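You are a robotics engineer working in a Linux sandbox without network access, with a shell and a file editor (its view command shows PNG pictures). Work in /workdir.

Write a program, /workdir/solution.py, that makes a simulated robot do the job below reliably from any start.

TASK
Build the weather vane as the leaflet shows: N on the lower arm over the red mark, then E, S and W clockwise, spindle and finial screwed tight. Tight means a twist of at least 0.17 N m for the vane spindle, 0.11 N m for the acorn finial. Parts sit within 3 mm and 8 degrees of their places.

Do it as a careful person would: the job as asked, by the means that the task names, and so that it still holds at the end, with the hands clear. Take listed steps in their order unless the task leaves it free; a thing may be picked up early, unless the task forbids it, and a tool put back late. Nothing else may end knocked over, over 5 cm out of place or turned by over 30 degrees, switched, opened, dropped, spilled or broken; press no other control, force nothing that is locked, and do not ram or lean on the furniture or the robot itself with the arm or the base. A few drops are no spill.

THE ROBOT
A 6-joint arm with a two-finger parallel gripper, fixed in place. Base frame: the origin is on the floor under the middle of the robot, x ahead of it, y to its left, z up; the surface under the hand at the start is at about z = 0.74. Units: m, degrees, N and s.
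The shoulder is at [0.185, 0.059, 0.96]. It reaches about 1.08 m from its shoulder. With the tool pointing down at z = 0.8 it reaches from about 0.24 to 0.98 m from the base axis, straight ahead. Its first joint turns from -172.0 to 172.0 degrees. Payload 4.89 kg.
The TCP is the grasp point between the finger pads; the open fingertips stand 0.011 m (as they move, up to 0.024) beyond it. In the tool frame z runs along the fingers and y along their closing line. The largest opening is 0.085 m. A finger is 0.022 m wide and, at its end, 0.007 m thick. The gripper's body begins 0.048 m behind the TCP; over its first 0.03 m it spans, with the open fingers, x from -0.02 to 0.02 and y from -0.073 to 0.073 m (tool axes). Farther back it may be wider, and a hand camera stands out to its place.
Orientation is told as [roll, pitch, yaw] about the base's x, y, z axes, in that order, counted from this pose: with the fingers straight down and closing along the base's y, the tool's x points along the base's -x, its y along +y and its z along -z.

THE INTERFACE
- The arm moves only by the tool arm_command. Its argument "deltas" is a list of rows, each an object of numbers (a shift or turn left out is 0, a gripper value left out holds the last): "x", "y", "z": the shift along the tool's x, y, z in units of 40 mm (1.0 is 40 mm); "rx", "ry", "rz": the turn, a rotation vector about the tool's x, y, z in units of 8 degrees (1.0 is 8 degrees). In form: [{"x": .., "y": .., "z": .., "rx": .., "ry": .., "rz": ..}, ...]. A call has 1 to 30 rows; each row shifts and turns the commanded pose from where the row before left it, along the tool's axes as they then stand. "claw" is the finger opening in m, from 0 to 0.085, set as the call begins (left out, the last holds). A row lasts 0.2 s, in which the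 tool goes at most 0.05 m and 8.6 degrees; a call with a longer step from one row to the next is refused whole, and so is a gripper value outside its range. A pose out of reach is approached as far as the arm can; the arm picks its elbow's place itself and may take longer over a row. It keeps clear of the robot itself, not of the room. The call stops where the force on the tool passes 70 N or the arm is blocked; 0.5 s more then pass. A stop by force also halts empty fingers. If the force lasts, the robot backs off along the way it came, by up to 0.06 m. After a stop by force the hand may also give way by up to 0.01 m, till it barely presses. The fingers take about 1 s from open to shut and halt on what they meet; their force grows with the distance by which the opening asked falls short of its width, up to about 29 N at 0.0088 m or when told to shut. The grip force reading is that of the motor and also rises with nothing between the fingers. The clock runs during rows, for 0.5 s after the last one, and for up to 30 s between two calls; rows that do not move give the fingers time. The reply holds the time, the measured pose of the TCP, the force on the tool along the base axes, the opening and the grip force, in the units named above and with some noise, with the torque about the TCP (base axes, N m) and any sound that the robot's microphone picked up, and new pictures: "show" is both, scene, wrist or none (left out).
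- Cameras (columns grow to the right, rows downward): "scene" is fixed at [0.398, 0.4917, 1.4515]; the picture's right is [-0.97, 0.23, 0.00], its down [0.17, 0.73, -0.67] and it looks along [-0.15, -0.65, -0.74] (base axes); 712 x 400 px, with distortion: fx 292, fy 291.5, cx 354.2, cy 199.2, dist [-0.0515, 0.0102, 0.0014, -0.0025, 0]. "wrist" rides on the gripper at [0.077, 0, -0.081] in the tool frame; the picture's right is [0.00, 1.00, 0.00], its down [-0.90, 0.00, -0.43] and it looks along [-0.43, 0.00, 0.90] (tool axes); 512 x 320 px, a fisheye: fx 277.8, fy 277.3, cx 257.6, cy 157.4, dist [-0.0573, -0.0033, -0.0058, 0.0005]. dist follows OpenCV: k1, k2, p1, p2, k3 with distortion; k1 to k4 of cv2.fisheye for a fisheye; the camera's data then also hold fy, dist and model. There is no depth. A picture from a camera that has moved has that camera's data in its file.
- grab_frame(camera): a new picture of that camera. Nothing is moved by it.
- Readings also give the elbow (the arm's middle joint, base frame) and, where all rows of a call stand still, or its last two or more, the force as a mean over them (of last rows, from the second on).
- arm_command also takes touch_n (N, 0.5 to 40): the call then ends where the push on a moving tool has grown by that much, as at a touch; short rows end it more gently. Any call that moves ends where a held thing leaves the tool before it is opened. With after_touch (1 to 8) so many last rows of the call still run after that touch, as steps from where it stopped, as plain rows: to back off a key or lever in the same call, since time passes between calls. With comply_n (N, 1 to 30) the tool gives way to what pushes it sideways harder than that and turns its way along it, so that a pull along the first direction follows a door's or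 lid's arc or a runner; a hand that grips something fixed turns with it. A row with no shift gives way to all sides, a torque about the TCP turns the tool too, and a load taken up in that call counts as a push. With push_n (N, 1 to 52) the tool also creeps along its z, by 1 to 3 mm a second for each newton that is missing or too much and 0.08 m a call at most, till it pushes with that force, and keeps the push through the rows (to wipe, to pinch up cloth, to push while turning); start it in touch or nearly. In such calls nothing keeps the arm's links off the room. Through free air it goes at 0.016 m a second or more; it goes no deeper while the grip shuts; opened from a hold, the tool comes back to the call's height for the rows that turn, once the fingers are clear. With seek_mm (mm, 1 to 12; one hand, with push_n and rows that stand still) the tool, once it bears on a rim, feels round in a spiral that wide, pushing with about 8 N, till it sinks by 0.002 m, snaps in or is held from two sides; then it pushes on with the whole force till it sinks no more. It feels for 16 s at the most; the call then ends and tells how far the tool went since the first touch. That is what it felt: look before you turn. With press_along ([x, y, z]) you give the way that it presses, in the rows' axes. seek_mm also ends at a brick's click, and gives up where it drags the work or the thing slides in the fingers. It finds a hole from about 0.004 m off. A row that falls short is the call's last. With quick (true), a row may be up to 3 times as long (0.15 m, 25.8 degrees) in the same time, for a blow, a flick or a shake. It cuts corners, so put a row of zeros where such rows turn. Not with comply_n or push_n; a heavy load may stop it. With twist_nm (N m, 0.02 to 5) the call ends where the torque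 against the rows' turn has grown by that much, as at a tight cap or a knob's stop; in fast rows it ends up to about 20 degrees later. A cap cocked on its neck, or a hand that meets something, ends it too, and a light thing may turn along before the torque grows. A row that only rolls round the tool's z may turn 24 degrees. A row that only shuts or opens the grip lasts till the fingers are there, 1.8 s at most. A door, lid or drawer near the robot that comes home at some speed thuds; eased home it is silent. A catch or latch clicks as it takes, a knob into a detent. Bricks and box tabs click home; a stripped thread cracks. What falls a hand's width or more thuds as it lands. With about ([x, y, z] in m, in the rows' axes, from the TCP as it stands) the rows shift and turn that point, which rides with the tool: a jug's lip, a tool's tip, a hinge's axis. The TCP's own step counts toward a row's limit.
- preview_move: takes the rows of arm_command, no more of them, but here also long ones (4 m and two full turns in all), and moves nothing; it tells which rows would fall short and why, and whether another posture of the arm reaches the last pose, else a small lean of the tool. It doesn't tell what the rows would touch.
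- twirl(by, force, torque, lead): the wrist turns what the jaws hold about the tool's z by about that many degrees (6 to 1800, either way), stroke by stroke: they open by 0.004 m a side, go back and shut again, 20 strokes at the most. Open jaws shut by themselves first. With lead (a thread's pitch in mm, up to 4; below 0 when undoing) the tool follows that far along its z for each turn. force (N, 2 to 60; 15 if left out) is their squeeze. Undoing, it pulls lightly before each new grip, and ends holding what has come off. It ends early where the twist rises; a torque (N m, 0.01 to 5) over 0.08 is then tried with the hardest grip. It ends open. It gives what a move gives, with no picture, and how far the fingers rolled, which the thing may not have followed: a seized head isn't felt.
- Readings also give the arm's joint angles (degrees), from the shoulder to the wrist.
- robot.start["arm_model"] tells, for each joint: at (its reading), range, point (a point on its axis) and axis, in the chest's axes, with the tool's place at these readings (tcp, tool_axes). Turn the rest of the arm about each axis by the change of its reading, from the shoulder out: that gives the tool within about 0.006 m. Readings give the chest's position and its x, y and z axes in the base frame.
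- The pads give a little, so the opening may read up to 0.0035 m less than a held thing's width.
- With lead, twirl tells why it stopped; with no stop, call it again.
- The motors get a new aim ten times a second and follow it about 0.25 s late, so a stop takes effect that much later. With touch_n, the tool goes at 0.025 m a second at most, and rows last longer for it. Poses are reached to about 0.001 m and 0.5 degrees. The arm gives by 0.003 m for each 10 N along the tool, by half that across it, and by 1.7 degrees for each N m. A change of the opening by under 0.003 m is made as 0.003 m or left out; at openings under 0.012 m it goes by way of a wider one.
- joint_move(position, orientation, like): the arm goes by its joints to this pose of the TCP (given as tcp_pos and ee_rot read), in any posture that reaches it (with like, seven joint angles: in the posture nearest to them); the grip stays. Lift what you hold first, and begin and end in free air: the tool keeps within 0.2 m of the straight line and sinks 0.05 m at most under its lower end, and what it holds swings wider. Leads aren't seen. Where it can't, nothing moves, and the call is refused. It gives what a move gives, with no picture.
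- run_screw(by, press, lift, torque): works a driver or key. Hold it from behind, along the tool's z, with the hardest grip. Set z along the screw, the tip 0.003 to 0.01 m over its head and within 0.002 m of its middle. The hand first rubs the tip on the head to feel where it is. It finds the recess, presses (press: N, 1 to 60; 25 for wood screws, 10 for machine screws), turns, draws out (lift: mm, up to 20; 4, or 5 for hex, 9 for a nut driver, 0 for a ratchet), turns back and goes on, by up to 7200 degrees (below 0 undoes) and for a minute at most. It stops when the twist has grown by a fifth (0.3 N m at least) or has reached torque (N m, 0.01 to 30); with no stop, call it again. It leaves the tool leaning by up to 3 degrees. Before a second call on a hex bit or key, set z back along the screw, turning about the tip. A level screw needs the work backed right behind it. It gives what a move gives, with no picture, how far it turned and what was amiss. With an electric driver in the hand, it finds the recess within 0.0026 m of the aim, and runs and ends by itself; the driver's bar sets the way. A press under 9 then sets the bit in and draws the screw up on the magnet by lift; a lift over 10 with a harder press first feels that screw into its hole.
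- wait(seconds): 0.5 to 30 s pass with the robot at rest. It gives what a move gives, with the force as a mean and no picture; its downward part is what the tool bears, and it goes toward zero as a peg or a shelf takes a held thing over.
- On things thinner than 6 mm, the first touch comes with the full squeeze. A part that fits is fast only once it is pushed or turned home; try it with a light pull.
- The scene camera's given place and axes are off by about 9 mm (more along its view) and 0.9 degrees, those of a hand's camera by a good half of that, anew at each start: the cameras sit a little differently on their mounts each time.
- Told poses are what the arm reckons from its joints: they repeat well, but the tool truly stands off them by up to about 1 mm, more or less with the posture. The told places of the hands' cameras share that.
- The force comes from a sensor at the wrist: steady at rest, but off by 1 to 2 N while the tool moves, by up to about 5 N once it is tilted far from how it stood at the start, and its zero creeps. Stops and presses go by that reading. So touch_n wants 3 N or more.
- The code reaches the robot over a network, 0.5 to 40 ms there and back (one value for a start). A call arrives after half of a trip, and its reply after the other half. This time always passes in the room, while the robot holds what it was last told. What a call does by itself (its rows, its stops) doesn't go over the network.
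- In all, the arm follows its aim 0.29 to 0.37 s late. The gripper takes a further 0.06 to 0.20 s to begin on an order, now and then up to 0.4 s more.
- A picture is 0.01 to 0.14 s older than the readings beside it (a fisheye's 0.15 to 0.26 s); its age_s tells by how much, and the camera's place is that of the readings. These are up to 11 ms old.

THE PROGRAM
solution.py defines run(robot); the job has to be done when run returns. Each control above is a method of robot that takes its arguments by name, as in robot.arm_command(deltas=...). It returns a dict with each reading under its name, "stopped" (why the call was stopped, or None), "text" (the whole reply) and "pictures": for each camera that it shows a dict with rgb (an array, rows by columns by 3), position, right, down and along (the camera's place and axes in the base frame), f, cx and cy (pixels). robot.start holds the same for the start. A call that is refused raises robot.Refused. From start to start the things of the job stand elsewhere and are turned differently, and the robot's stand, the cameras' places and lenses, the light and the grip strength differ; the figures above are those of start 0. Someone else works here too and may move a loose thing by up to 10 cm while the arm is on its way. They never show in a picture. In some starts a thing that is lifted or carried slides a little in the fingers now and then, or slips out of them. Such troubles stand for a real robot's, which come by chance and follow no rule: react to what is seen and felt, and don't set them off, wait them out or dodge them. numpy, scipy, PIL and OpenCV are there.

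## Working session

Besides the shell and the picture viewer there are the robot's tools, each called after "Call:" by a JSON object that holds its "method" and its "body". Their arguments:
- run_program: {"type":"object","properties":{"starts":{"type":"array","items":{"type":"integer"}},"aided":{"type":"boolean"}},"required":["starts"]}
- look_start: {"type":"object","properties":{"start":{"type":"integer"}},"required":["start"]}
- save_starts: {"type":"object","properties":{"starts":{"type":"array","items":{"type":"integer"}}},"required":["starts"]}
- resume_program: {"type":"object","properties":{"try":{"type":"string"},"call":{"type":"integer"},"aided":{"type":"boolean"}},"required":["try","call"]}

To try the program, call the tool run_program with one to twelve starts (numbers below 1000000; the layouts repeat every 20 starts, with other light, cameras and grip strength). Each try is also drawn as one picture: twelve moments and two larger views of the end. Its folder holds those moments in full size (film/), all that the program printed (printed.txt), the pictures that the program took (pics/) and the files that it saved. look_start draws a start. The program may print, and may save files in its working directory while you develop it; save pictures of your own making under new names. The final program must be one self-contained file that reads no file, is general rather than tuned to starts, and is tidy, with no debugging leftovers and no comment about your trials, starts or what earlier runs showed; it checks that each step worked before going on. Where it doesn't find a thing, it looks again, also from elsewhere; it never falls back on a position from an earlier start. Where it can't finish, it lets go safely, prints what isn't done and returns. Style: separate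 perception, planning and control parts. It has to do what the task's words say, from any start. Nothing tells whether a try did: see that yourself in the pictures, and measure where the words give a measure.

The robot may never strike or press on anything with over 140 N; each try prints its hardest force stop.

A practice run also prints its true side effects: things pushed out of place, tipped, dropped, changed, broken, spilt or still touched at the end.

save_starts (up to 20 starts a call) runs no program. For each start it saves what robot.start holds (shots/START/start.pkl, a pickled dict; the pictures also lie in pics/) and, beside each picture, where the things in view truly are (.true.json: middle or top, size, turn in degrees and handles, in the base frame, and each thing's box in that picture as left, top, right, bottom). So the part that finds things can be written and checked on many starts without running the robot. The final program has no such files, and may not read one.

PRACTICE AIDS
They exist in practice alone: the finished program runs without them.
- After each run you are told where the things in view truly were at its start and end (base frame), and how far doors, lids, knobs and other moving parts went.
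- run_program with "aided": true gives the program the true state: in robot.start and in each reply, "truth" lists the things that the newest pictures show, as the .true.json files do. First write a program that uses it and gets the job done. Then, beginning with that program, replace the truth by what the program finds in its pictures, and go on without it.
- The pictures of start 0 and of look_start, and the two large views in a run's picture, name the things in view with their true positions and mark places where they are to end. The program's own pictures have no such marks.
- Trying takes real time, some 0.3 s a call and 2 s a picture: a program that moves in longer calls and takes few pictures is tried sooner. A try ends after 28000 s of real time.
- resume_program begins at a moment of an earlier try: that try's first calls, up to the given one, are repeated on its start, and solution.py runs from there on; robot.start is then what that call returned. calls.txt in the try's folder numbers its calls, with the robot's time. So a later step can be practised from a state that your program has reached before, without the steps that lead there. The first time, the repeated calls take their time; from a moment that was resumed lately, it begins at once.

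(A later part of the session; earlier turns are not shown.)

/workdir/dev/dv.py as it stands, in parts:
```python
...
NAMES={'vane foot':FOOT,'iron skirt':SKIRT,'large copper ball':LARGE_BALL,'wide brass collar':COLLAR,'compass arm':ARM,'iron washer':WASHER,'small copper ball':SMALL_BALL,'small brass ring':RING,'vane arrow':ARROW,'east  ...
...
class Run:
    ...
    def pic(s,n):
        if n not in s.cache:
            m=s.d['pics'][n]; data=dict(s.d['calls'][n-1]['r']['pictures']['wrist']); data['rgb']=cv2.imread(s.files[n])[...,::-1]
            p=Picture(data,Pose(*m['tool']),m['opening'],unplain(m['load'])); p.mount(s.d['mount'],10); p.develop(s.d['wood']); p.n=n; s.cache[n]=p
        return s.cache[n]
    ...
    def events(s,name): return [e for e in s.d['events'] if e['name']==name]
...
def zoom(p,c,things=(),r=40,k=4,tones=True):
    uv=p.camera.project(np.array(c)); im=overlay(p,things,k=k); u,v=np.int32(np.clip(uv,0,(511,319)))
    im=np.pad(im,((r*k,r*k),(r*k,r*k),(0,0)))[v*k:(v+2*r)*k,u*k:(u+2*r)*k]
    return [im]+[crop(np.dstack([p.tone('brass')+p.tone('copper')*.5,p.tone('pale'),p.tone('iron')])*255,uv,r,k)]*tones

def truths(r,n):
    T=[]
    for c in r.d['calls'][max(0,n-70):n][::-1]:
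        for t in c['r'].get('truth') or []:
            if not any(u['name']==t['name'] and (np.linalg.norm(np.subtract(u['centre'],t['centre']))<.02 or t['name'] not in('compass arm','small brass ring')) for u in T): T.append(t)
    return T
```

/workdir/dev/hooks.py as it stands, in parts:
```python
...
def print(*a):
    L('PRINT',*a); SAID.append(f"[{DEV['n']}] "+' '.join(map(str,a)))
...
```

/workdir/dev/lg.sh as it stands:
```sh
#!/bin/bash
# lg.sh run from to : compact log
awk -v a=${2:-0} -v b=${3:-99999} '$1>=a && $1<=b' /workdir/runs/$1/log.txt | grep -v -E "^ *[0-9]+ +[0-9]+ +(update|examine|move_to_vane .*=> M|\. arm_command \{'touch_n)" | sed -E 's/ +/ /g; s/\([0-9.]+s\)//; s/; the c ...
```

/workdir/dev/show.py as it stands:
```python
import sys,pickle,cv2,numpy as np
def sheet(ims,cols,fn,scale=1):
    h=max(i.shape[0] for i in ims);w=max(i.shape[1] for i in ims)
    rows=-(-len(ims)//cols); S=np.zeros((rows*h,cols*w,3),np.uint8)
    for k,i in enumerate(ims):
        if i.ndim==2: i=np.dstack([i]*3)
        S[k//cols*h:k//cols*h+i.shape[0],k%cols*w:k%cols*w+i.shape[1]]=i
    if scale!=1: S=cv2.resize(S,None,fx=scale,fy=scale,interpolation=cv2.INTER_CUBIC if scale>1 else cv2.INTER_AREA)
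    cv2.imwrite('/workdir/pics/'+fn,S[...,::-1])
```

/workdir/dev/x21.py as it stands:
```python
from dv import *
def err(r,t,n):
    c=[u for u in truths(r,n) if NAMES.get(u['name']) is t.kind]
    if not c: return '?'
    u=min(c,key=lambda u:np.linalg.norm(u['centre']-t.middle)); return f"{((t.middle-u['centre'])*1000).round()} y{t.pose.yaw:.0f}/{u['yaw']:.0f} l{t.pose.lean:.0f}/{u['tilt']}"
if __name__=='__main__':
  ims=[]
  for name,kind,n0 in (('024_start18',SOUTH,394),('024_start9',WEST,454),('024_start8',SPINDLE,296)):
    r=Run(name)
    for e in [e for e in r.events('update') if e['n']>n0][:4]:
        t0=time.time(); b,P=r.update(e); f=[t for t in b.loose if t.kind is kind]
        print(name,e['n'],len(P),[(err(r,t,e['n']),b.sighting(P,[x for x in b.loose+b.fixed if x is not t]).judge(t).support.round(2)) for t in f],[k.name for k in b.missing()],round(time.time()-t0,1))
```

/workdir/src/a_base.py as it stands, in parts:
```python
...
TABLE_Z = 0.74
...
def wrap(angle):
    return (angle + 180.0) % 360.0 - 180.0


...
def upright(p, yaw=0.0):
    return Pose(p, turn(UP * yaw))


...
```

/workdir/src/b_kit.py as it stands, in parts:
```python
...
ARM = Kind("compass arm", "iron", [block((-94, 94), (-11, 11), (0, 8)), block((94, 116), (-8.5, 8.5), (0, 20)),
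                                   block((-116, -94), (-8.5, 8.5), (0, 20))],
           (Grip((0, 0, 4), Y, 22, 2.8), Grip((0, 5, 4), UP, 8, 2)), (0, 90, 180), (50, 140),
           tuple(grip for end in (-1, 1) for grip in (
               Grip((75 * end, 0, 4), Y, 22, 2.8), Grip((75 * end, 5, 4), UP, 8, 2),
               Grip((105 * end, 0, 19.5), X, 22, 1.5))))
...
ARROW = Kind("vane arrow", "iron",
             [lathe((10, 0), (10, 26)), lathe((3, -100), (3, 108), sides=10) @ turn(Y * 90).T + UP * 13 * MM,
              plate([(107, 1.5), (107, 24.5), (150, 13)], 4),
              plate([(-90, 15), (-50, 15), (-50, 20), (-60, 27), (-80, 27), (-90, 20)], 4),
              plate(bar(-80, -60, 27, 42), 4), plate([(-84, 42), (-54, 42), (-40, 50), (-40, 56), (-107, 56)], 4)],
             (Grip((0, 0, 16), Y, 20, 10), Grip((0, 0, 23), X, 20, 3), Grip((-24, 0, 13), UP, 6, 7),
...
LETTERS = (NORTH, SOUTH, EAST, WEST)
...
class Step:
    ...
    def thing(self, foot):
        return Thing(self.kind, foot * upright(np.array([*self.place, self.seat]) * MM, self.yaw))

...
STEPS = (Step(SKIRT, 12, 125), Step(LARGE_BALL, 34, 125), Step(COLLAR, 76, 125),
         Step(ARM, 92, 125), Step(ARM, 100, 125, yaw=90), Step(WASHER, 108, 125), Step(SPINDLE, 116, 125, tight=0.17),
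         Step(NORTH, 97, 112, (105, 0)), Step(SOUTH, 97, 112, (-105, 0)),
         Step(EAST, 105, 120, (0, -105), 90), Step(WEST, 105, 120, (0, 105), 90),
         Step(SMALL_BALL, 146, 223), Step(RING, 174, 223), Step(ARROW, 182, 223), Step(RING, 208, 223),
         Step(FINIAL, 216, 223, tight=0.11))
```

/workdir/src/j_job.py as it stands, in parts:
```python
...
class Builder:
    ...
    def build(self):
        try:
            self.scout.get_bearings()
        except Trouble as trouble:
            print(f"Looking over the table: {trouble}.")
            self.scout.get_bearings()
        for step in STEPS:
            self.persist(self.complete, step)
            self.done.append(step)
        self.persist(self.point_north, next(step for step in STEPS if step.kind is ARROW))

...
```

Call:
{"method": "run_program", "body": {"starts": [0,6,38,29,39,21,28,22], "aided": true}}

```text
start 0: the program ran to its end; ended at 1713 s after 630 calls; force stops 0; side effects: none; picture: runs/025_start0/film.png
truly, at the start (base frame, m): vane foot middle [0.476, -0.251, 0.803], turned -139.0 degrees; iron skirt middle [0.249, -0.338, 0.751], turned 15.0 degrees; large copper ball middle [0.328, -0.498, 0.761], turned -116.0 degrees; wide brass collar middle [0.387, -0.383, 0.748], turned 176.0 degrees; compass arm middle [0.729, -0.095, 0.762], turned -147.0 degrees; compass arm middle [0.615, -0.332, 0.75], turned 33.0 degrees; iron washer middle [0.191, -0.686, 0.744], turned 26.0 degrees; small copper ball middle [0.373, -0.171, 0.754], turned -55.0 degrees; small brass ring middle [0.279, -0.234, 0.744], turned -28.0 degrees; vane arrow middle [0.179, -0.707, 0.776], turned -116.0 degrees; small brass ring middle [0.527, -0.349, 0.744], turned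 -125.0 degrees; east letter middle [0.696, 0.044, 0.78], turned -126.0 degrees; north letter middle [0.655, -0.013, 0.78], turned -126.0 degrees; west letter middle [0.614, -0.069, 0.78], turned -126.0 degrees; south letter middle [0.573, -0.126, 0.78], turned -126.0 degrees; vane spindle middle [0.149, -0.561, 0.794], turned -156.0 degrees
truly, at the end (base frame, m): vane foot middle [0.476, -0.25, 0.803], turned -139.0 degrees; iron skirt middle [0.476, -0.25, 0.763], turned 43.0 degrees; large copper ball middle [0.476, -0.25, 0.795], turned -92.0 degrees; compass arm middle [0.476, -0.25, 0.85], turned 131.0 degrees; compass arm middle [0.476, -0.25, 0.842], turned 41.0 degrees; iron washer middle [0.475, -0.25, 0.852], turned 66.0 degrees; small copper ball middle [0.476, -0.25, 0.9], turned -75.0 degrees; small brass ring middle [0.476, -0.25, 0.918], turned -2.0 degrees; vane arrow middle [0.46, -0.263, 0.95], turned -139.0 degrees; small brass ring middle [0.476, -0.25, 0.95], turned -61.0 degrees; east letter middle [0.407, -0.171, 0.876], turned -49.0 degrees; north letter middle [0.397, -0.319, 0.868], turned -139.0 degrees; west letter middle [0.544, -0.33, 0.876], turned -49.0 degrees; south letter middle [0.555, -0.181, 0.868], turned -138.0 degrees; vane spindle middle [0.476, -0.25, 0.909], turned -126.0 degrees; acorn finial middle [0.476, -0.25, 0.975], turned -123.0 degrees
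built 16 calls 630 pics 168 2009s; [461] The small brass ring: the small brass ring left the fingers. / [485] The vane arrow: the vane arrow left the fingers. / [534] The small brass ring: the small brass ring left the fingers. / [629] The weather vane is built.

start 6: the program ran to its end; ended at 1734 s after 634 calls; force stops 0; side effects: none; picture: runs/025_start6/film.png
truly, at the start (base frame, m): vane foot middle [0.595, -0.295, 0.803], turned -135.0 degrees; iron skirt middle [0.285, -0.443, 0.751], turned 7.0 degrees; large copper ball middle [0.384, -0.62, 0.761], turned 50.0 degrees; wide brass collar middle [0.656, -0.372, 0.748], turned -46.0 degrees; compass arm middle [0.782, -0.163, 0.757], turned -162.0 degrees; compass arm middle [0.958, -0.184, 0.75], turned -122.0 degrees; iron washer middle [0.253, -0.368, 0.744], turned 49.0 degrees; small copper ball middle [0.457, -0.259, 0.754], turned 101.0 degrees; small brass ring middle [0.421, -0.343, 0.744], turned -23.0 degrees; vane arrow middle [0.482, -0.466, 0.768], turned -45.0 degrees; small brass ring middle [0.598, -0.515, 0.744], turned -99.0 degrees; east letter middle [0.788, 0.026, 0.78], turned -135.0 degrees; north letter middle [0.739, -0.024, 0.78], turned -135.0 degrees; west letter middle [0.689, -0.073, 0.78], turned -135.0 degrees; south letter middle [0.639, -0.122, 0.78], turned -135.0 degrees; vane spindle middle [0.222, -0.572, 0.794], turned -145.0 degrees
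truly, at the end (base frame, m): vane foot middle [0.595, -0.295, 0.803], turned -135.0 degrees; iron skirt middle [0.596, -0.295, 0.763], turned 31.0 degrees; large copper ball middle [0.596, -0.294, 0.795], turned 77.0 degrees; compass arm middle [0.595, -0.295, 0.842], turned -135.0 degrees; compass arm middle [0.595, -0.295, 0.85], turned 134.0 degrees; iron washer middle [0.596, -0.295, 0.852], turned 74.0 degrees; small copper ball middle [0.595, -0.294, 0.9], turned 72.0 degrees; small brass ring middle [0.595, -0.294, 0.918], turned -16.0 degrees; vane arrow middle [0.58, -0.308, 0.95], turned -138.0 degrees; small brass ring middle [0.595, -0.295, 0.95], turned -41.0 degrees; east letter middle [0.522, -0.219, 0.876], turned -45.0 degrees; north letter middle [0.521, -0.369, 0.868], turned -135.0 degrees; west letter middle [0.669, -0.37, 0.876], turned -45.0 degrees; south letter middle [0.67, -0.22, 0.868], turned -135.0 degrees; vane spindle middle [0.595, -0.295, 0.909], turned -132.0 degrees; acorn finial middle [0.595, -0.295, 0.975], turned 82.0 degrees
built 16 calls 634 pics 156 2115s; [85] The iron skirt: the iron skirt left the fingers. / [155] The wide brass collar: the wide brass collar left the fingers. / [265] The iron washer: the iron washer left the fingers. / [383] The letter N: it would not go home. / [633] The weather vane is built.

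start 38: the program ran to its end; ended at 1091 s after 499 calls; force stops 0; side effects: none; picture: runs/025_start38/film.png
truly, at the start (base frame, m): vane foot middle [0.439, -0.398, 0.803], turned -31.0 degrees; iron skirt middle [0.351, -0.296, 0.751], turned -163.0 degrees; large copper ball middle [0.236, -0.694, 0.761], turned 117.0 degrees; wide brass collar middle [0.171, -0.534, 0.748], turned 98.0 degrees; compass arm middle [0.67, -0.235, 0.75], turned -143.0 degrees; compass arm middle [0.681, -0.352, 0.76], turned 37.0 degrees; iron washer middle [0.513, -0.543, 0.744], turned -87.0 degrees; small copper ball middle [0.524, -0.706, 0.754], turned 81.0 degrees; small brass ring middle [0.289, -0.382, 0.744], turned 0.0 degrees; vane arrow middle [0.326, -0.534, 0.768], turned 132.0 degrees; small brass ring middle [0.116, -0.572, 0.744], turned 113.0 degrees; east letter middle [0.575, -0.062, 0.78], turned -135.0 degrees; north letter middle [0.525, -0.111, 0.78], turned -135.0 degrees; west letter middle [0.475, -0.16, 0.78], turned -135.0 degrees; south letter middle [0.425, -0.21, 0.78], turned -135.0 degrees; vane spindle middle [0.253, -0.622, 0.794], turned -124.0 degrees
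truly, at the end (base frame, m): vane foot middle [0.439, -0.395, 0.803], turned -32.0 degrees; iron skirt middle [0.439, -0.396, 0.763], turned -159.0 degrees; large copper ball middle [0.438, -0.395, 0.795], turned 130.0 degrees; wide brass collar middle [0.439, -0.395, 0.823], turned 124.0 degrees; compass arm middle [0.439, -0.395, 0.85], turned 59.0 degrees; compass arm middle [0.439, -0.395, 0.842], turned -32.0 degrees; iron washer middle [0.449, -0.415, 0.849], turned -98.0 degrees; small copper ball middle [0.524, -0.706, 0.754], turned 81.0 degrees; small brass ring middle [0.289, -0.382, 0.744], turned 0.0 degrees; vane arrow middle [0.066, -0.797, 0.768], turned 87.0 degrees; small brass ring middle [0.116, -0.572, 0.744], turned 113.0 degrees; east letter middle [0.575, -0.062, 0.78], turned -135.0 degrees; north letter middle [0.525, -0.111, 0.78], turned -135.0 degrees; west letter middle [0.475, -0.16, 0.78], turned -135.0 degrees; south letter middle [0.425, -0.21, 0.78], turned -135.0 degrees; vane spindle middle [0.253, -0.622, 0.794], turned -124.0 degrees
built 5 calls 499 pics 195 1323s; [238] The iron washer: the iron washer left the fingers. / [498] Not finished: the iron washer was not found. Still to fit: iron washer, spindle, letter N, letter S, letter E, letter W, small copper ball, small brass ring, vane arrow, small brass ring, acorn finial.

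start 29: the program ran to its end; ended at 1651 s after 607 calls; force stops 0; side effects: none; picture: runs/025_start29/film.png
truly, at the start (base frame, m): vane foot middle [0.537, -0.492, 0.803], turned 136.0 degrees; iron skirt middle [0.603, -0.307, 0.751], turned 152.0 degrees; large copper ball middle [0.439, -0.381, 0.761], turned 118.0 degrees; wide brass collar middle [0.262, -0.799, 0.748], turned -52.0 degrees; compass arm middle [0.822, -0.229, 0.75], turned -127.0 degrees; compass arm middle [0.951, -0.388, 0.752], turned 167.0 degrees; iron washer middle [0.37, -0.557, 0.744], turned 175.0 degrees; small copper ball middle [0.581, -0.613, 0.754], turned 73.0 degrees; small brass ring middle [0.405, -0.759, 0.744], turned 152.0 degrees; vane arrow middle [0.424, -0.757, 0.768], turned 134.0 degrees; small brass ring middle [0.699, -0.407, 0.744], turned 141.0 degrees; east letter middle [0.804, -0.089, 0.78], turned -136.0 degrees; north letter middle [0.754, -0.138, 0.78], turned -136.0 degrees; west letter middle [0.704, -0.187, 0.78], turned -136.0 degrees; south letter middle [0.654, -0.236, 0.78], turned -136.0 degrees; vane spindle middle [0.369, -0.828, 0.794], turned -128.0 degrees
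truly, at the end (base frame, m): vane foot middle [0.538, -0.493, 0.803], turned 135.0 degrees; iron skirt middle [0.538, -0.494, 0.763], turned -178.0 degrees; large copper ball middle [0.538, -0.493, 0.795], turned 120.0 degrees; compass arm middle [0.538, -0.494, 0.842], turned 136.0 degrees; compass arm middle [0.538, -0.493, 0.85], turned 45.0 degrees; iron washer middle [0.539, -0.494, 0.852], turned -165.0 degrees; small copper ball middle [0.538, -0.493, 0.9], turned 55.0 degrees; small brass ring middle [0.538, -0.494, 0.95], turned -179.0 degrees; vane arrow middle [0.523, -0.478, 0.95], turned 134.0 degrees; small brass ring middle [0.538, -0.493, 0.918], turned 100.0 degrees; east letter middle [0.611, -0.419, 0.876], turned -136.0 degrees; north letter middle [0.463, -0.421, 0.868], turned 137.0 degrees; west letter middle [0.464, -0.568, 0.876], turned -135.0 degrees; south letter middle [0.614, -0.567, 0.868], turned 136.0 degrees; vane spindle middle [0.538, -0.493, 0.909], turned -135.0 degrees; acorn finial middle [0.538, -0.493, 0.975], turned 43.0 degrees
built 16 calls 607 pics 159 1903s; [118] The wide brass collar: the wide brass collar left the fingers. / [136] The wide brass collar: the wide brass collar left the fingers. / [264] The iron washer: the iron washer left the fingers. / [507] The small brass ring: the small brass ring left the fingers. / [606] The weather vane is built.

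start 39: the program ran to its end; ended at 1613 s after 605 calls; force stops 0; side effects: none; picture: runs/025_start39/film.png
truly, at the start (base frame, m): vane foot middle [0.349, -0.337, 0.803], turned 136.0 degrees; iron skirt middle [0.288, -0.468, 0.751], turned 48.0 degrees; large copper ball middle [0.506, -0.392, 0.761], turned -180.0 degrees; wide brass collar middle [0.42, -0.538, 0.748], turned -141.0 degrees; compass arm middle [0.491, -0.077, 0.75], turned 49.0 degrees; compass arm middle [0.839, -0.219, 0.75], turned -134.0 degrees; iron washer middle [0.191, -0.524, 0.744], turned 71.0 degrees; small copper ball middle [0.152, -0.456, 0.754], turned -38.0 degrees; small brass ring middle [0.374, -0.737, 0.744], turned 92.0 degrees; vane arrow middle [0.28, -0.713, 0.768], turned 137.0 degrees; small brass ring middle [0.221, -0.744, 0.744], turned -87.0 degrees; east letter middle [0.644, -0.038, 0.78], turned -115.0 degrees; north letter middle [0.614, -0.102, 0.78], turned -115.0 degrees; west letter middle [0.584, -0.165, 0.78], turned -115.0 degrees; south letter middle [0.555, -0.229, 0.78], turned -115.0 degrees; vane spindle middle [0.123, -0.53, 0.794], turned -122.0 degrees
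truly, at the end (base frame, m): vane foot middle [0.349, -0.337, 0.803], turned 136.0 degrees; iron skirt middle [0.349, -0.337, 0.763], turned 52.0 degrees; large copper ball middle [0.349, -0.337, 0.795], turned 159.0 degrees; compass arm middle [0.349, -0.337, 0.842], turned -46.0 degrees; compass arm middle [0.349, -0.337, 0.85], turned 43.0 degrees; iron washer middle [0.349, -0.338, 0.852], turned 118.0 degrees; small copper ball middle [0.349, -0.338, 0.9], turned -18.0 degrees; small brass ring middle [0.349, -0.337, 0.918], turned 162.0 degrees; vane arrow middle [0.334, -0.323, 0.95], turned 136.0 degrees; small brass ring middle [0.349, -0.337, 0.95], turned -53.0 degrees; east letter middle [0.425, -0.265, 0.876], turned -135.0 degrees; north letter middle [0.276, -0.263, 0.868], turned 136.0 degrees; west letter middle [0.273, -0.409, 0.876], turned -134.0 degrees; south letter middle [0.422, -0.412, 0.868], turned 136.0 degrees; vane spindle middle [0.349, -0.337, 0.909], turned -121.0 degrees; acorn finial middle [0.349, -0.337, 0.975], turned 180.0 degrees
built 16 calls 605 pics 151 1960s; [450] The small brass ring: the small brass ring left the fingers. / [536] The acorn finial: the acorn finial left the fingers. / [604] The weather vane is built.

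start 21: the program ran to its end; ended at 1707 s after 604 calls; force stops 0; side effects: none; picture: runs/025_start21/film.png
truly, at the start (base frame, m): vane foot middle [0.632, -0.376, 0.803], turned 86.0 degrees; iron skirt middle [0.462, -0.219, 0.751], turned 154.0 degrees; large copper ball middle [0.399, -0.431, 0.761], turned -54.0 degrees; wide brass collar middle [0.464, -0.402, 0.748], turned -119.0 degrees; compass arm middle [0.77, -0.145, 0.75], turned 56.0 degrees; compass arm middle [0.894, -0.224, 0.761], turned -125.0 degrees; iron washer middle [0.331, -0.401, 0.744], turned -145.0 degrees; small copper ball middle [0.261, -0.536, 0.754], turned -14.0 degrees; small brass ring middle [0.47, -0.468, 0.744], turned -16.0 degrees; vane arrow middle [0.378, -0.668, 0.771], turned 30.0 degrees; small brass ring middle [0.202, -0.578, 0.744], turned 52.0 degrees; east letter middle [0.737, -0.059, 0.78], turned -145.0 degrees; north letter middle [0.679, -0.099, 0.78], turned -145.0 degrees; west letter middle [0.621, -0.139, 0.78], turned -145.0 degrees; south letter middle [0.564, -0.179, 0.78], turned -145.0 degrees; vane spindle middle [0.225, -0.482, 0.794], turned -123.0 degrees
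truly, at the end (base frame, m): vane foot middle [0.633, -0.376, 0.803], turned 86.0 degrees; iron skirt middle [0.632, -0.376, 0.763], turned 146.0 degrees; large copper ball middle [0.633, -0.375, 0.795], turned -16.0 degrees; compass arm middle [0.632, -0.376, 0.842], turned -96.0 degrees; compass arm middle [0.633, -0.376, 0.85], turned 174.0 degrees; iron washer middle [0.632, -0.376, 0.852], turned -121.0 degrees; small copper ball middle [0.633, -0.376, 0.9], turned 3.0 degrees; vane arrow middle [0.634, -0.355, 0.95], turned 84.0 degrees; small brass ring middle [0.632, -0.375, 0.95], turned 76.0 degrees; east letter middle [0.737, -0.387, 0.876], turned 176.0 degrees; north letter middle [0.643, -0.271, 0.868], turned 86.0 degrees; west letter middle [0.528, -0.365, 0.876], turned 176.0 degrees; south letter middle [0.622, -0.481, 0.868], turned 86.0 degrees; vane spindle middle [0.633, -0.376, 0.909], turned -109.0 degrees; acorn finial middle [0.633, -0.376, 0.975], turned 58.0 degrees; vane leaflet middle [0.737, -0.651, 0.873], turned -131.0 degrees
built 16 calls 604 pics 165 1982s; [100] The large copper ball: the large copper ball is no longer where it was. / [167] The compass arm: the compass arm left the fingers. / [380] The letter W: the letter W left the fingers. / [453] The small brass ring: the small brass ring left the fingers. / [542] The acorn finial: the acorn finial left the fingers. / [603] The weather vane is built.

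start 28: the program ran to its end; ended at 2049 s after 755 calls; force stops 0; side effects: none; picture: runs/025_start28/film.png
truly, at the start (base frame, m): vane foot middle [0.59, -0.409, 0.803], turned 108.0 degrees; iron skirt middle [0.356, -0.512, 0.751], turned -136.0 degrees; large copper ball middle [0.403, -0.784, 0.761], turned 57.0 degrees; wide brass collar middle [0.469, -0.333, 0.748], turned -25.0 degrees; compass arm middle [0.834, -0.144, 0.75], turned -149.0 degrees; compass arm middle [0.789, 0.058, 0.75], turned -140.0 degrees; iron washer middle [0.672, -0.303, 0.744], turned -60.0 degrees; small copper ball middle [0.273, -0.702, 0.754], turned 73.0 degrees; small brass ring middle [0.657, -0.554, 0.744], turned 66.0 degrees; vane arrow middle [0.658, -0.608, 0.749], turned -122.0 degrees; small brass ring middle [0.494, -0.556, 0.744], turned 70.0 degrees; east letter middle [0.82, -0.038, 0.78], turned -140.0 degrees; north letter middle [0.766, -0.084, 0.78], turned -140.0 degrees; west letter middle [0.713, -0.129, 0.78], turned -140.0 degrees; south letter middle [0.659, -0.174, 0.78], turned -140.0 degrees; vane spindle middle [0.435, -0.537, 0.794], turned -123.0 degrees
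truly, at the end (base frame, m): vane foot middle [0.591, -0.409, 0.803], turned 107.0 degrees; iron skirt middle [0.591, -0.408, 0.763], turned -118.0 degrees; large copper ball middle [0.59, -0.409, 0.795], turned 32.0 degrees; compass arm middle [0.59, -0.409, 0.842], turned 107.0 degrees; compass arm middle [0.591, -0.409, 0.85], turned -164.0 degrees; iron washer middle [0.59, -0.409, 0.852], turned -67.0 degrees; small copper ball middle [0.591, -0.409, 0.9], turned 100.0 degrees; small brass ring middle [0.59, -0.409, 0.95], turned 72.0 degrees; vane arrow middle [0.585, -0.388, 0.95], turned 106.0 degrees; small brass ring middle [0.59, -0.409, 0.918], turned 64.0 degrees; east letter middle [0.692, -0.38, 0.876], turned -162.0 degrees; north letter middle [0.56, -0.309, 0.868], turned 107.0 degrees; west letter middle [0.49, -0.438, 0.876], turned -161.0 degrees; south letter middle [0.621, -0.509, 0.868], turned 107.0 degrees; vane spindle middle [0.591, -0.409, 0.909], turned -122.0 degrees; acorn finial middle [0.591, -0.409, 0.975], turned -158.0 degrees
built 16 calls 755 pics 197 2269s; [107] The large copper ball: the large copper ball left the fingers. / [128] The wide brass collar: the fingers shut to 0 mm, not to 29 mm. / [302] The iron washer: the iron washer left the fingers. / [445] The letter W: the letter W left the fingers. / [466] The letter W: the fingers shut to 46 mm, not to 42 mm. / [487] The letter W: the fingers shut to 46 mm, not to 42 mm. / [508] The letter W:

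start 22: the program ran to its end; ended at 1616 s after 585 calls; force stops 0; side effects: none; picture: runs/025_start22/film.png
truly, at the start (base frame, m): vane foot middle [0.614, -0.424, 0.803], turned 56.0 degrees; iron skirt middle [0.501, -0.356, 0.751], turned 155.0 degrees; large copper ball middle [0.425, -0.437, 0.761], turned 104.0 degrees; wide brass collar middle [0.305, -0.401, 0.748], turned 39.0 degrees; compass arm middle [0.55, -0.13, 0.755], turned 41.0 degrees; compass arm middle [0.818, -0.249, 0.762], turned -162.0 degrees; iron washer middle [0.226, -0.582, 0.744], turned 107.0 degrees; small copper ball middle [0.41, -0.319, 0.754], turned -148.0 degrees; small brass ring middle [0.514, -0.743, 0.744], turned -22.0 degrees; vane arrow middle [0.596, -0.741, 0.768], turned -38.0 degrees; small brass ring middle [0.504, -0.185, 0.744], turned -35.0 degrees; east letter middle [0.686, -0.099, 0.78], turned -137.0 degrees; north letter middle [0.634, -0.147, 0.78], turned -137.0 degrees; west letter middle [0.583, -0.195, 0.78], turned -137.0 degrees; south letter middle [0.532, -0.243, 0.78], turned -137.0 degrees; vane spindle middle [0.334, -0.695, 0.794], turned -158.0 degrees
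truly, at the end (base frame, m): vane foot middle [0.614, -0.424, 0.803], turned 56.0 degrees; iron skirt middle [0.615, -0.424, 0.763], turned 151.0 degrees; large copper ball middle [0.614, -0.423, 0.795], turned 138.0 degrees; wide brass collar middle [0.615, -0.424, 0.823], turned 66.0 degrees; compass arm middle [0.614, -0.424, 0.85], turned -36.0 degrees; compass arm middle [0.614, -0.424, 0.842], turned 54.0 degrees; iron washer middle [0.615, -0.424, 0.852], turned 144.0 degrees; small copper ball middle [0.614, -0.424, 0.9], turned -142.0 degrees; small brass ring middle [0.614, -0.424, 0.95], turned -57.0 degrees; vane arrow middle [0.626, -0.407, 0.95], turned 56.0 degrees; small brass ring middle [0.614, -0.424, 0.918], turned -45.0 degrees; east letter middle [0.699, -0.486, 0.876], turned 146.0 degrees; north letter middle [0.676, -0.338, 0.868], turned 56.0 degrees; west letter middle [0.53, -0.362, 0.876], turned 146.0 degrees; south letter middle [0.553, -0.51, 0.868], turned 56.0 degrees; vane spindle middle [0.614, -0.424, 0.909], turned -163.0 degrees
built 16 calls 585 pics 155 1877s; [103] The large copper ball: the large copper ball is no longer where it was. / [135] The large copper ball: the large copper ball left the fingers. / [161] The wide brass collar: the wide brass collar left the fingers. / [449] The small brass ring: the small brass ring left the fingers. / [584] The weather vane is built.
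```

```bash
cd /workdir/dev && export OMP_NUM_THREADS=1 && cat > x26.py <<'EOF'
from dv import *
# offsets of the built parts from their nominal places, in the foot's frame
for name in sys.argv[1:]:
    r=Run(name); T=truths(r,len(r.d['calls']))
    f=[t for t in T if t['name']=='vane foot'][0]; foot=upright((*f['centre'][:2],TABLE_Z),f['yaw']); out=[]
    for s in STEPS:
        c=[t for t in T if NAMES.get(t['name']) is s.kind]
        if not c: continue
        m=s.thing(foot).middle; u=min(c,key=lambda u:np.linalg.norm(u['centre']-m)); e=foot.R.T@(u['centre']-m)*1000
        if s.kind in (*LETTERS,ARROW): out.append(f"{s.kind.name[-1]}{e.round(1)}l{u['tilt']}")
        if s.kind is ARM: out.append(f"arm{wrap(2*(u['yaw']-f['yaw']-s.yaw))/2:.1f}")
    print(name,' '.join(out))
print(T[0])
EOF
python x26.py 025_start0 025_start6 025_start29 025_start39 025_start21 025_start28 025_start22 023_start4 023_start7 023_start13 023_start14 023_start15 023_start5 023_start3; ls ../runs/025_start22
```

```text
025_start0 arm-90.0 arm0.0 N[-0.1  0.2 -0.5]l0 S[ 0.1 -0.2 -0.5]l0 E[ 0.2  0.1 -0.5]l0 W[ 1.2 -0.  -0.5]l0 w[-0.9 -0.7  0. ]l0
025_start6 arm0.0 arm-90.0 N[-0.3  0.  -0.5]l0 S[-1.1  0.  -0.5]l0 E[-2.1 -0.4 -0.5]l0 W[ 0.7  0.4 -0.5]l0 w[-1.7 -1.4  0. ]l0
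025_start29 arm1.0 arm-89.0 N[-1.1  2.1 -0.5]l0 S[-1.1 -1.4 -0.5]l0 E[ 0.7  1.1 -0.5]l0 W[-0.7  0.4 -0.5]l0 w[-0.3 -0.   0. ]l0
025_start39 arm-2.0 arm88.0 N[-1.1 -2.5 -0.5]l0 S[ 0.4  3.2 -0.5]l0 E[-4.7  0.4 -0.5]l0 W[ 4.7 -0.4 -0.5]l0 w[-1.   0.3  0. ]l0
025_start21 arm-2.0 arm88.0 N[ 0.4 -2.7 -0.5]l0 S[-0.5  3.6 -0.5]l0 E[-3.7  0.5 -0.5]l0 W[ 3.6  0.5 -0.5]l0 w[-0.5  0.5  0. ]l0
025_start28 arm0.0 arm-90.0 N[-0.3  0.4 -0.5]l0 S[ 0.6  0.5 -0.5]l0 E[-1.8 -0.1 -0.5]l0 W[ 1.8  0.1 -0.5]l0 w[ 0.3 -0.4  0. ]l0
025_start22 arm88.0 arm-2.0 N[ 1.  -3.3 -0.5]l0 S[-0.4  2.5 -0.5]l0 E[-3.9 -0.1 -0.5]l0 W[ 4.4 -0.7 -0.5]l0 w[-0.7 -0.4  0. ]l0
023_start4 arm0.0 arm-90.0 N[ 0.6 -0.6 -0.5]l0 S[ 0.  -0.2 -0.5]l0 E[-0.4  0.8 -0.5]l0 W[ 2.6 -0.4 -0.5]l0 w[-0.3 -1.6  0. ]l0
023_start7 arm89.0 arm-1.0 N[-0.1 -0.2 -0.5]l0 S[ 0.2  1.7 -0.5]l0 E[-1.6  1.6 -0.5]l0 W[ 1.8  1.2 -0.5]l0 w[-0.9  0.7  0. ]l0
023_start13 arm88.0 arm-2.0 N[-0.8 -2.9 -0.5]l0 S[-0.5  3.4 -0.5]l0 E[-4.7  0.  -0.5]l0 W[ 3.8 -0.4 -0.5]l0 w[-0.5 -0.5  0. ]l0
023_start14 arm-1.0 arm89.0 N[-0.1 -2.1 -0.5]l0 S[ 0.1  2.1 -0.5]l0 E[-3.5  0.3 -0.5]l0 W[ 4.3  0.4 -0.5]l0 w[-0.1  1.   0. ]l0
023_start15 arm0.0 arm-90.0 N[ 1.   0.  -0.5]l0 S[-0.   1.  -0.5]l0 E[-0.   1.  -0.5]l0 W[ 1.   0.  -0.5]l0 w[0.5 0.  0. ]l0
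023_start5 arm-90.0 arm0.0 N[ 0.4  0.1 -0.5]l0 S[ 0.3 -0.8 -0.5]l0 E[ 0.1 -0.4 -0.5]l0 W[ 0.6 -0.3 -0.5]l0 w[-0.3 -0.7  0. ]l0
023_start3 arm89.0 arm-1.0 N[-1.  -0.3 -0.5]l0 S[-0.4  0.3 -0.5]l0 E[-1.7  1.  -0.5]l0 W[ 0.3  0.4 -0.5]l0 w[-1.  -0.3  0. ]l0
{'name': 'vane foot', 'centre': [0.666, -0.381, 0.803], 'size': [0.136, 0.136, 0.126], 'yaw': -46.0, 'tilt': 0, 'foot_top_z': [0.74, 0.865]}
calls.txt
film
film.png
log.pkl
log.txt
pics
printed.txt
solution.py
```

```bash
cd /workdir/dev && export OMP_NUM_THREADS=1 && cat > x27.py <<'EOF'
from dv import *
for name in sys.argv[1:]:
    r=Run(name); out=[]; marks={e['n']:STEPS[e['args'][0]].kind.name[-7:] for e in r.events('complete')}; last=None; fy=None
    for n,c in enumerate(r.d['calls']):
        if n in marks and n>100: out.append(f'|{marks[n]}')
        if c['name']=='twirl': out.append('tw')
        if 'about' in c['k'] and out[-1]!='piv': out.append('piv')
        T=c['r'].get('truth') or []
        for t in T:
            if t['name']=='vane foot': fy=t['yaw']; fp=t['centre']
        A=sorted([(t['centre'][2],t['yaw']) for t in T if t['name']=='compass arm' and fy is not None and np.hypot(*np.subtract(t['centre'],fp)[:2])<0.003 and 0.84<t['centre'][2]<0.853])
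        if A:
            s=' '.join(f"{'L' if z<0.846 else 'U'}{wrap(4*(y-fy))/4:+.0f}" for z,y in A)+f' f{fy:.0f}'
            if s!=last: out.append(f'[{n}:{s}]'); last=s
    print(name,' '.join(out)); print()
EOF
python x27.py 025_start0 025_start29 025_start39 025_start21 025_start22 023_start13 023_start14 023_start5
```

```text
025_start0 |er ball | collar |ass arm [209:L+0 f-139] |ass arm [233:L+0 U+0 f-139] | washer |spindle tw tw tw [300:L+0 U-1 f-139] piv [318:L-1 U-1 f-139] piv [324:L-1 U-2 f-139] piv |etter N [344:L+0 U-1 f-139] |etter S |etter E [392:L+0 U+0 f-139] |etter W |er ball |ss ring |ss ring |e arrow |e arrow |ss ring |ss ring | finial tw tw tw

025_start29 | collar | collar | collar |ass arm [216:L+0 f136] |ass arm [240:L+0 U+0 f136] | washer | washer |spindle tw tw tw piv [313:L+0 U-1 f136] piv |etter N [338:L+1 U+0 f135] [339:L+0 U+0 f135] |etter S [364:L+1 U+1 f135] |etter E [391:L+1 U+0 f135] |etter W |er ball |ss ring |e arrow |ss ring |ss ring | finial tw tw tw

025_start39 |er ball | collar |ass arm [161:L+0 f136] |ass arm [182:L+0 U+0 f136] | washer |spindle tw tw tw tw [232:L+0 U-1 f136] piv [256:L-1 U-1 f136] piv [274:L-1 U-2 f136] piv [304:L-2 U-3 f136] piv |etter N |etter S |etter E |etter W |er ball |ss ring |ss ring |e arrow |ss ring | finial | finial tw tw tw

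025_start21 |er ball | collar |ass arm |ass arm [194:L-1 f86] |ass arm [217:L-1 U+0 f86] | washer |spindle tw tw tw [270:L-1 U-1 f86] tw piv [291:L-1 U-2 f86] piv [293:L-2 U-2 f86] piv |etter N |etter S |etter E |etter W |etter W |er ball |ss ring |ss ring |e arrow |ss ring | finial | finial tw tw tw

025_start22 |er ball |er ball | collar | collar |ass arm [216:L+0 f56] |ass arm [240:L+0 U+0 f56] | washer |spindle tw tw tw [291:L-1 U-1 f56] tw [292:L-1 U-2 f56] piv [312:L-2 U-2 f56] piv |etter N |etter S |etter E |etter W |er ball |ss ring |ss ring |e arrow |ss ring | finial tw tw tw

023_start13 | collar |ass arm [164:L+1 f-25] |ass arm |ass arm [207:L+1 U+0 f-25] | washer |spindle [248:L+0 U-1 f-24] tw tw tw piv [274:L-1 U-1 f-24] piv [276:L-1 U-2 f-24] piv |etter N |etter S [317:L+0 U-1 f-24] [319:L+1 U+0 f-24] [321:L+0 U-1 f-24] |etter S |etter E [399:L-2 U-2 f-24] |etter W |etter W |er ball |ss ring |ss ring |e arrow |ss ring | finial tw tw tw

023_start14 | collar |ass arm [177:L+0 f50] |ass arm [205:L+0 U+0 f50] | washer | washer |spindle tw tw tw [280:L-1 U-1 f50] tw piv [300:L-1 U-2 f50] piv |etter N |etter S |etter E |etter W |er ball |ss ring |e arrow |ss ring | finial tw tw tw

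023_start5 | collar |ass arm [172:U+0 f-137] [192:U+1 f-137] [193:L+1 f-137] |ass arm [212:L+1 U+0 f-137] | washer |spindle tw tw tw piv [283:L+0 U+0 f-137] piv [290:L+0 U-1 f-137] piv |etter N [315:L+0 U+0 f-137] [316:L+1 U+0 f-137] |etter S |etter E [363:L+0 U+0 f-137] |etter W |er ball |ss ring |e arrow |ss ring | finial tw tw tw
```

```bash
cd /workdir/dev && export OMP_NUM_THREADS=1 && ./lg.sh 025_start38 225 290 170; cat > x28.py <<'EOF'
from x21 import *
r=Run('025_start38'); E=[e for e in r.events('update') if e['n']>238][:3]; ims=[]
u=[u for u in truths(r,E[1]['n']) if u['name']=='iron washer'][0]; print(u)
for e in E[:2]:
    for n in e['args'][0]: ims.append(zoom(r.pic(n),u['centre'],[],r=45,k=4,tones=False)[0])
sheet(ims,3,'a.png')
EOF
python x28.py
```

```text
 225 515 found iron washer@[514, -542, 4]y4l0<err[0.8, 0.8, 0.0] y-87 l0>
 225 515 pick iron washer@[514, -542, 4]y4l0<err[0.8, 0.8, 0.0] y-87 l0> G(P[513.8, -542.2, 764.6]y124.0l180 w31/49 c0.0)
 227 520 last_look iron washer@[514, -542, 4]y4l0<err[0.8, 0.8, 0.0] y-87 l0> pic227 => P[-0.0, 0.1, 0.0]y-0.0l0 
 229 524 feel P[513.7, -542.1, 764.6]y124.0l180 5 => True P[513.6, -542.9, 764.4]y124.1l179[0.2, 0.0, 0.4] 
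 234 529 . {'claw': 0.0} [0.5136, -0.5418, 0.7645] w 0.0317 F [-0.1, -0.2, 0.2] 
 235 531 insert iron washer M(G(P[513.8, -542.2, 764.6]y124.0l180 w31/49 c0.0) -> P[440.1, -395.1, 847.8]y-1.4l0 s0)
 236 535 INJECT DROP iron washer [0.4502, -0.4144, 0.9133]
 238 538 . {'claw': 0.0} [0.4503, -0.4144, 0.9134] w 0.0 F [0.0, -0.2, 0.4] 
 238 538 PRINT The iron washer: the iron washer left the fingers.
 238 538 recover iron washer
 242 548 feel P[440.1, -395.1, 874.3]y58.6l180 5 => True P[439.7, -395.7, 874.2]y58.5l180[-0.4, 0.2, 0.9] 
 243 550 . {'claw': 0.0} [0.4386, -0.3956, 0.88] w 0.0077 F [-5.9, 2.7, 14.0] 
 245 554 on_vane iron washer => None 
 245 554 look_around [0.45, -0.414, 0.913]
 251 565 search_plate iron washer [pic247 pic249 pic251] => [] 
 251 565 complete iron washer
 251 565 look_around [0.44, -0.395, 0.74] [[0.25 -80 25] [0.25 0 25] [0.25 80 25]]
 257 580 search_plate iron washer [pic253 pic255 pic257] => [] 
 257 580 look_around [0.44, -0.395, 0.74]
 263 596 search_plate iron washer [pic259 pic261 pic263] => [] 
 263 596 survey
{'name': 'iron washer', 'centre': [0.449, -0.415, 0.849], 'size': [0.032, 0.032, 0.008], 'yaw': -98.0, 'tilt': 20, 'foot_top_z': [0.838, 0.86]}
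```

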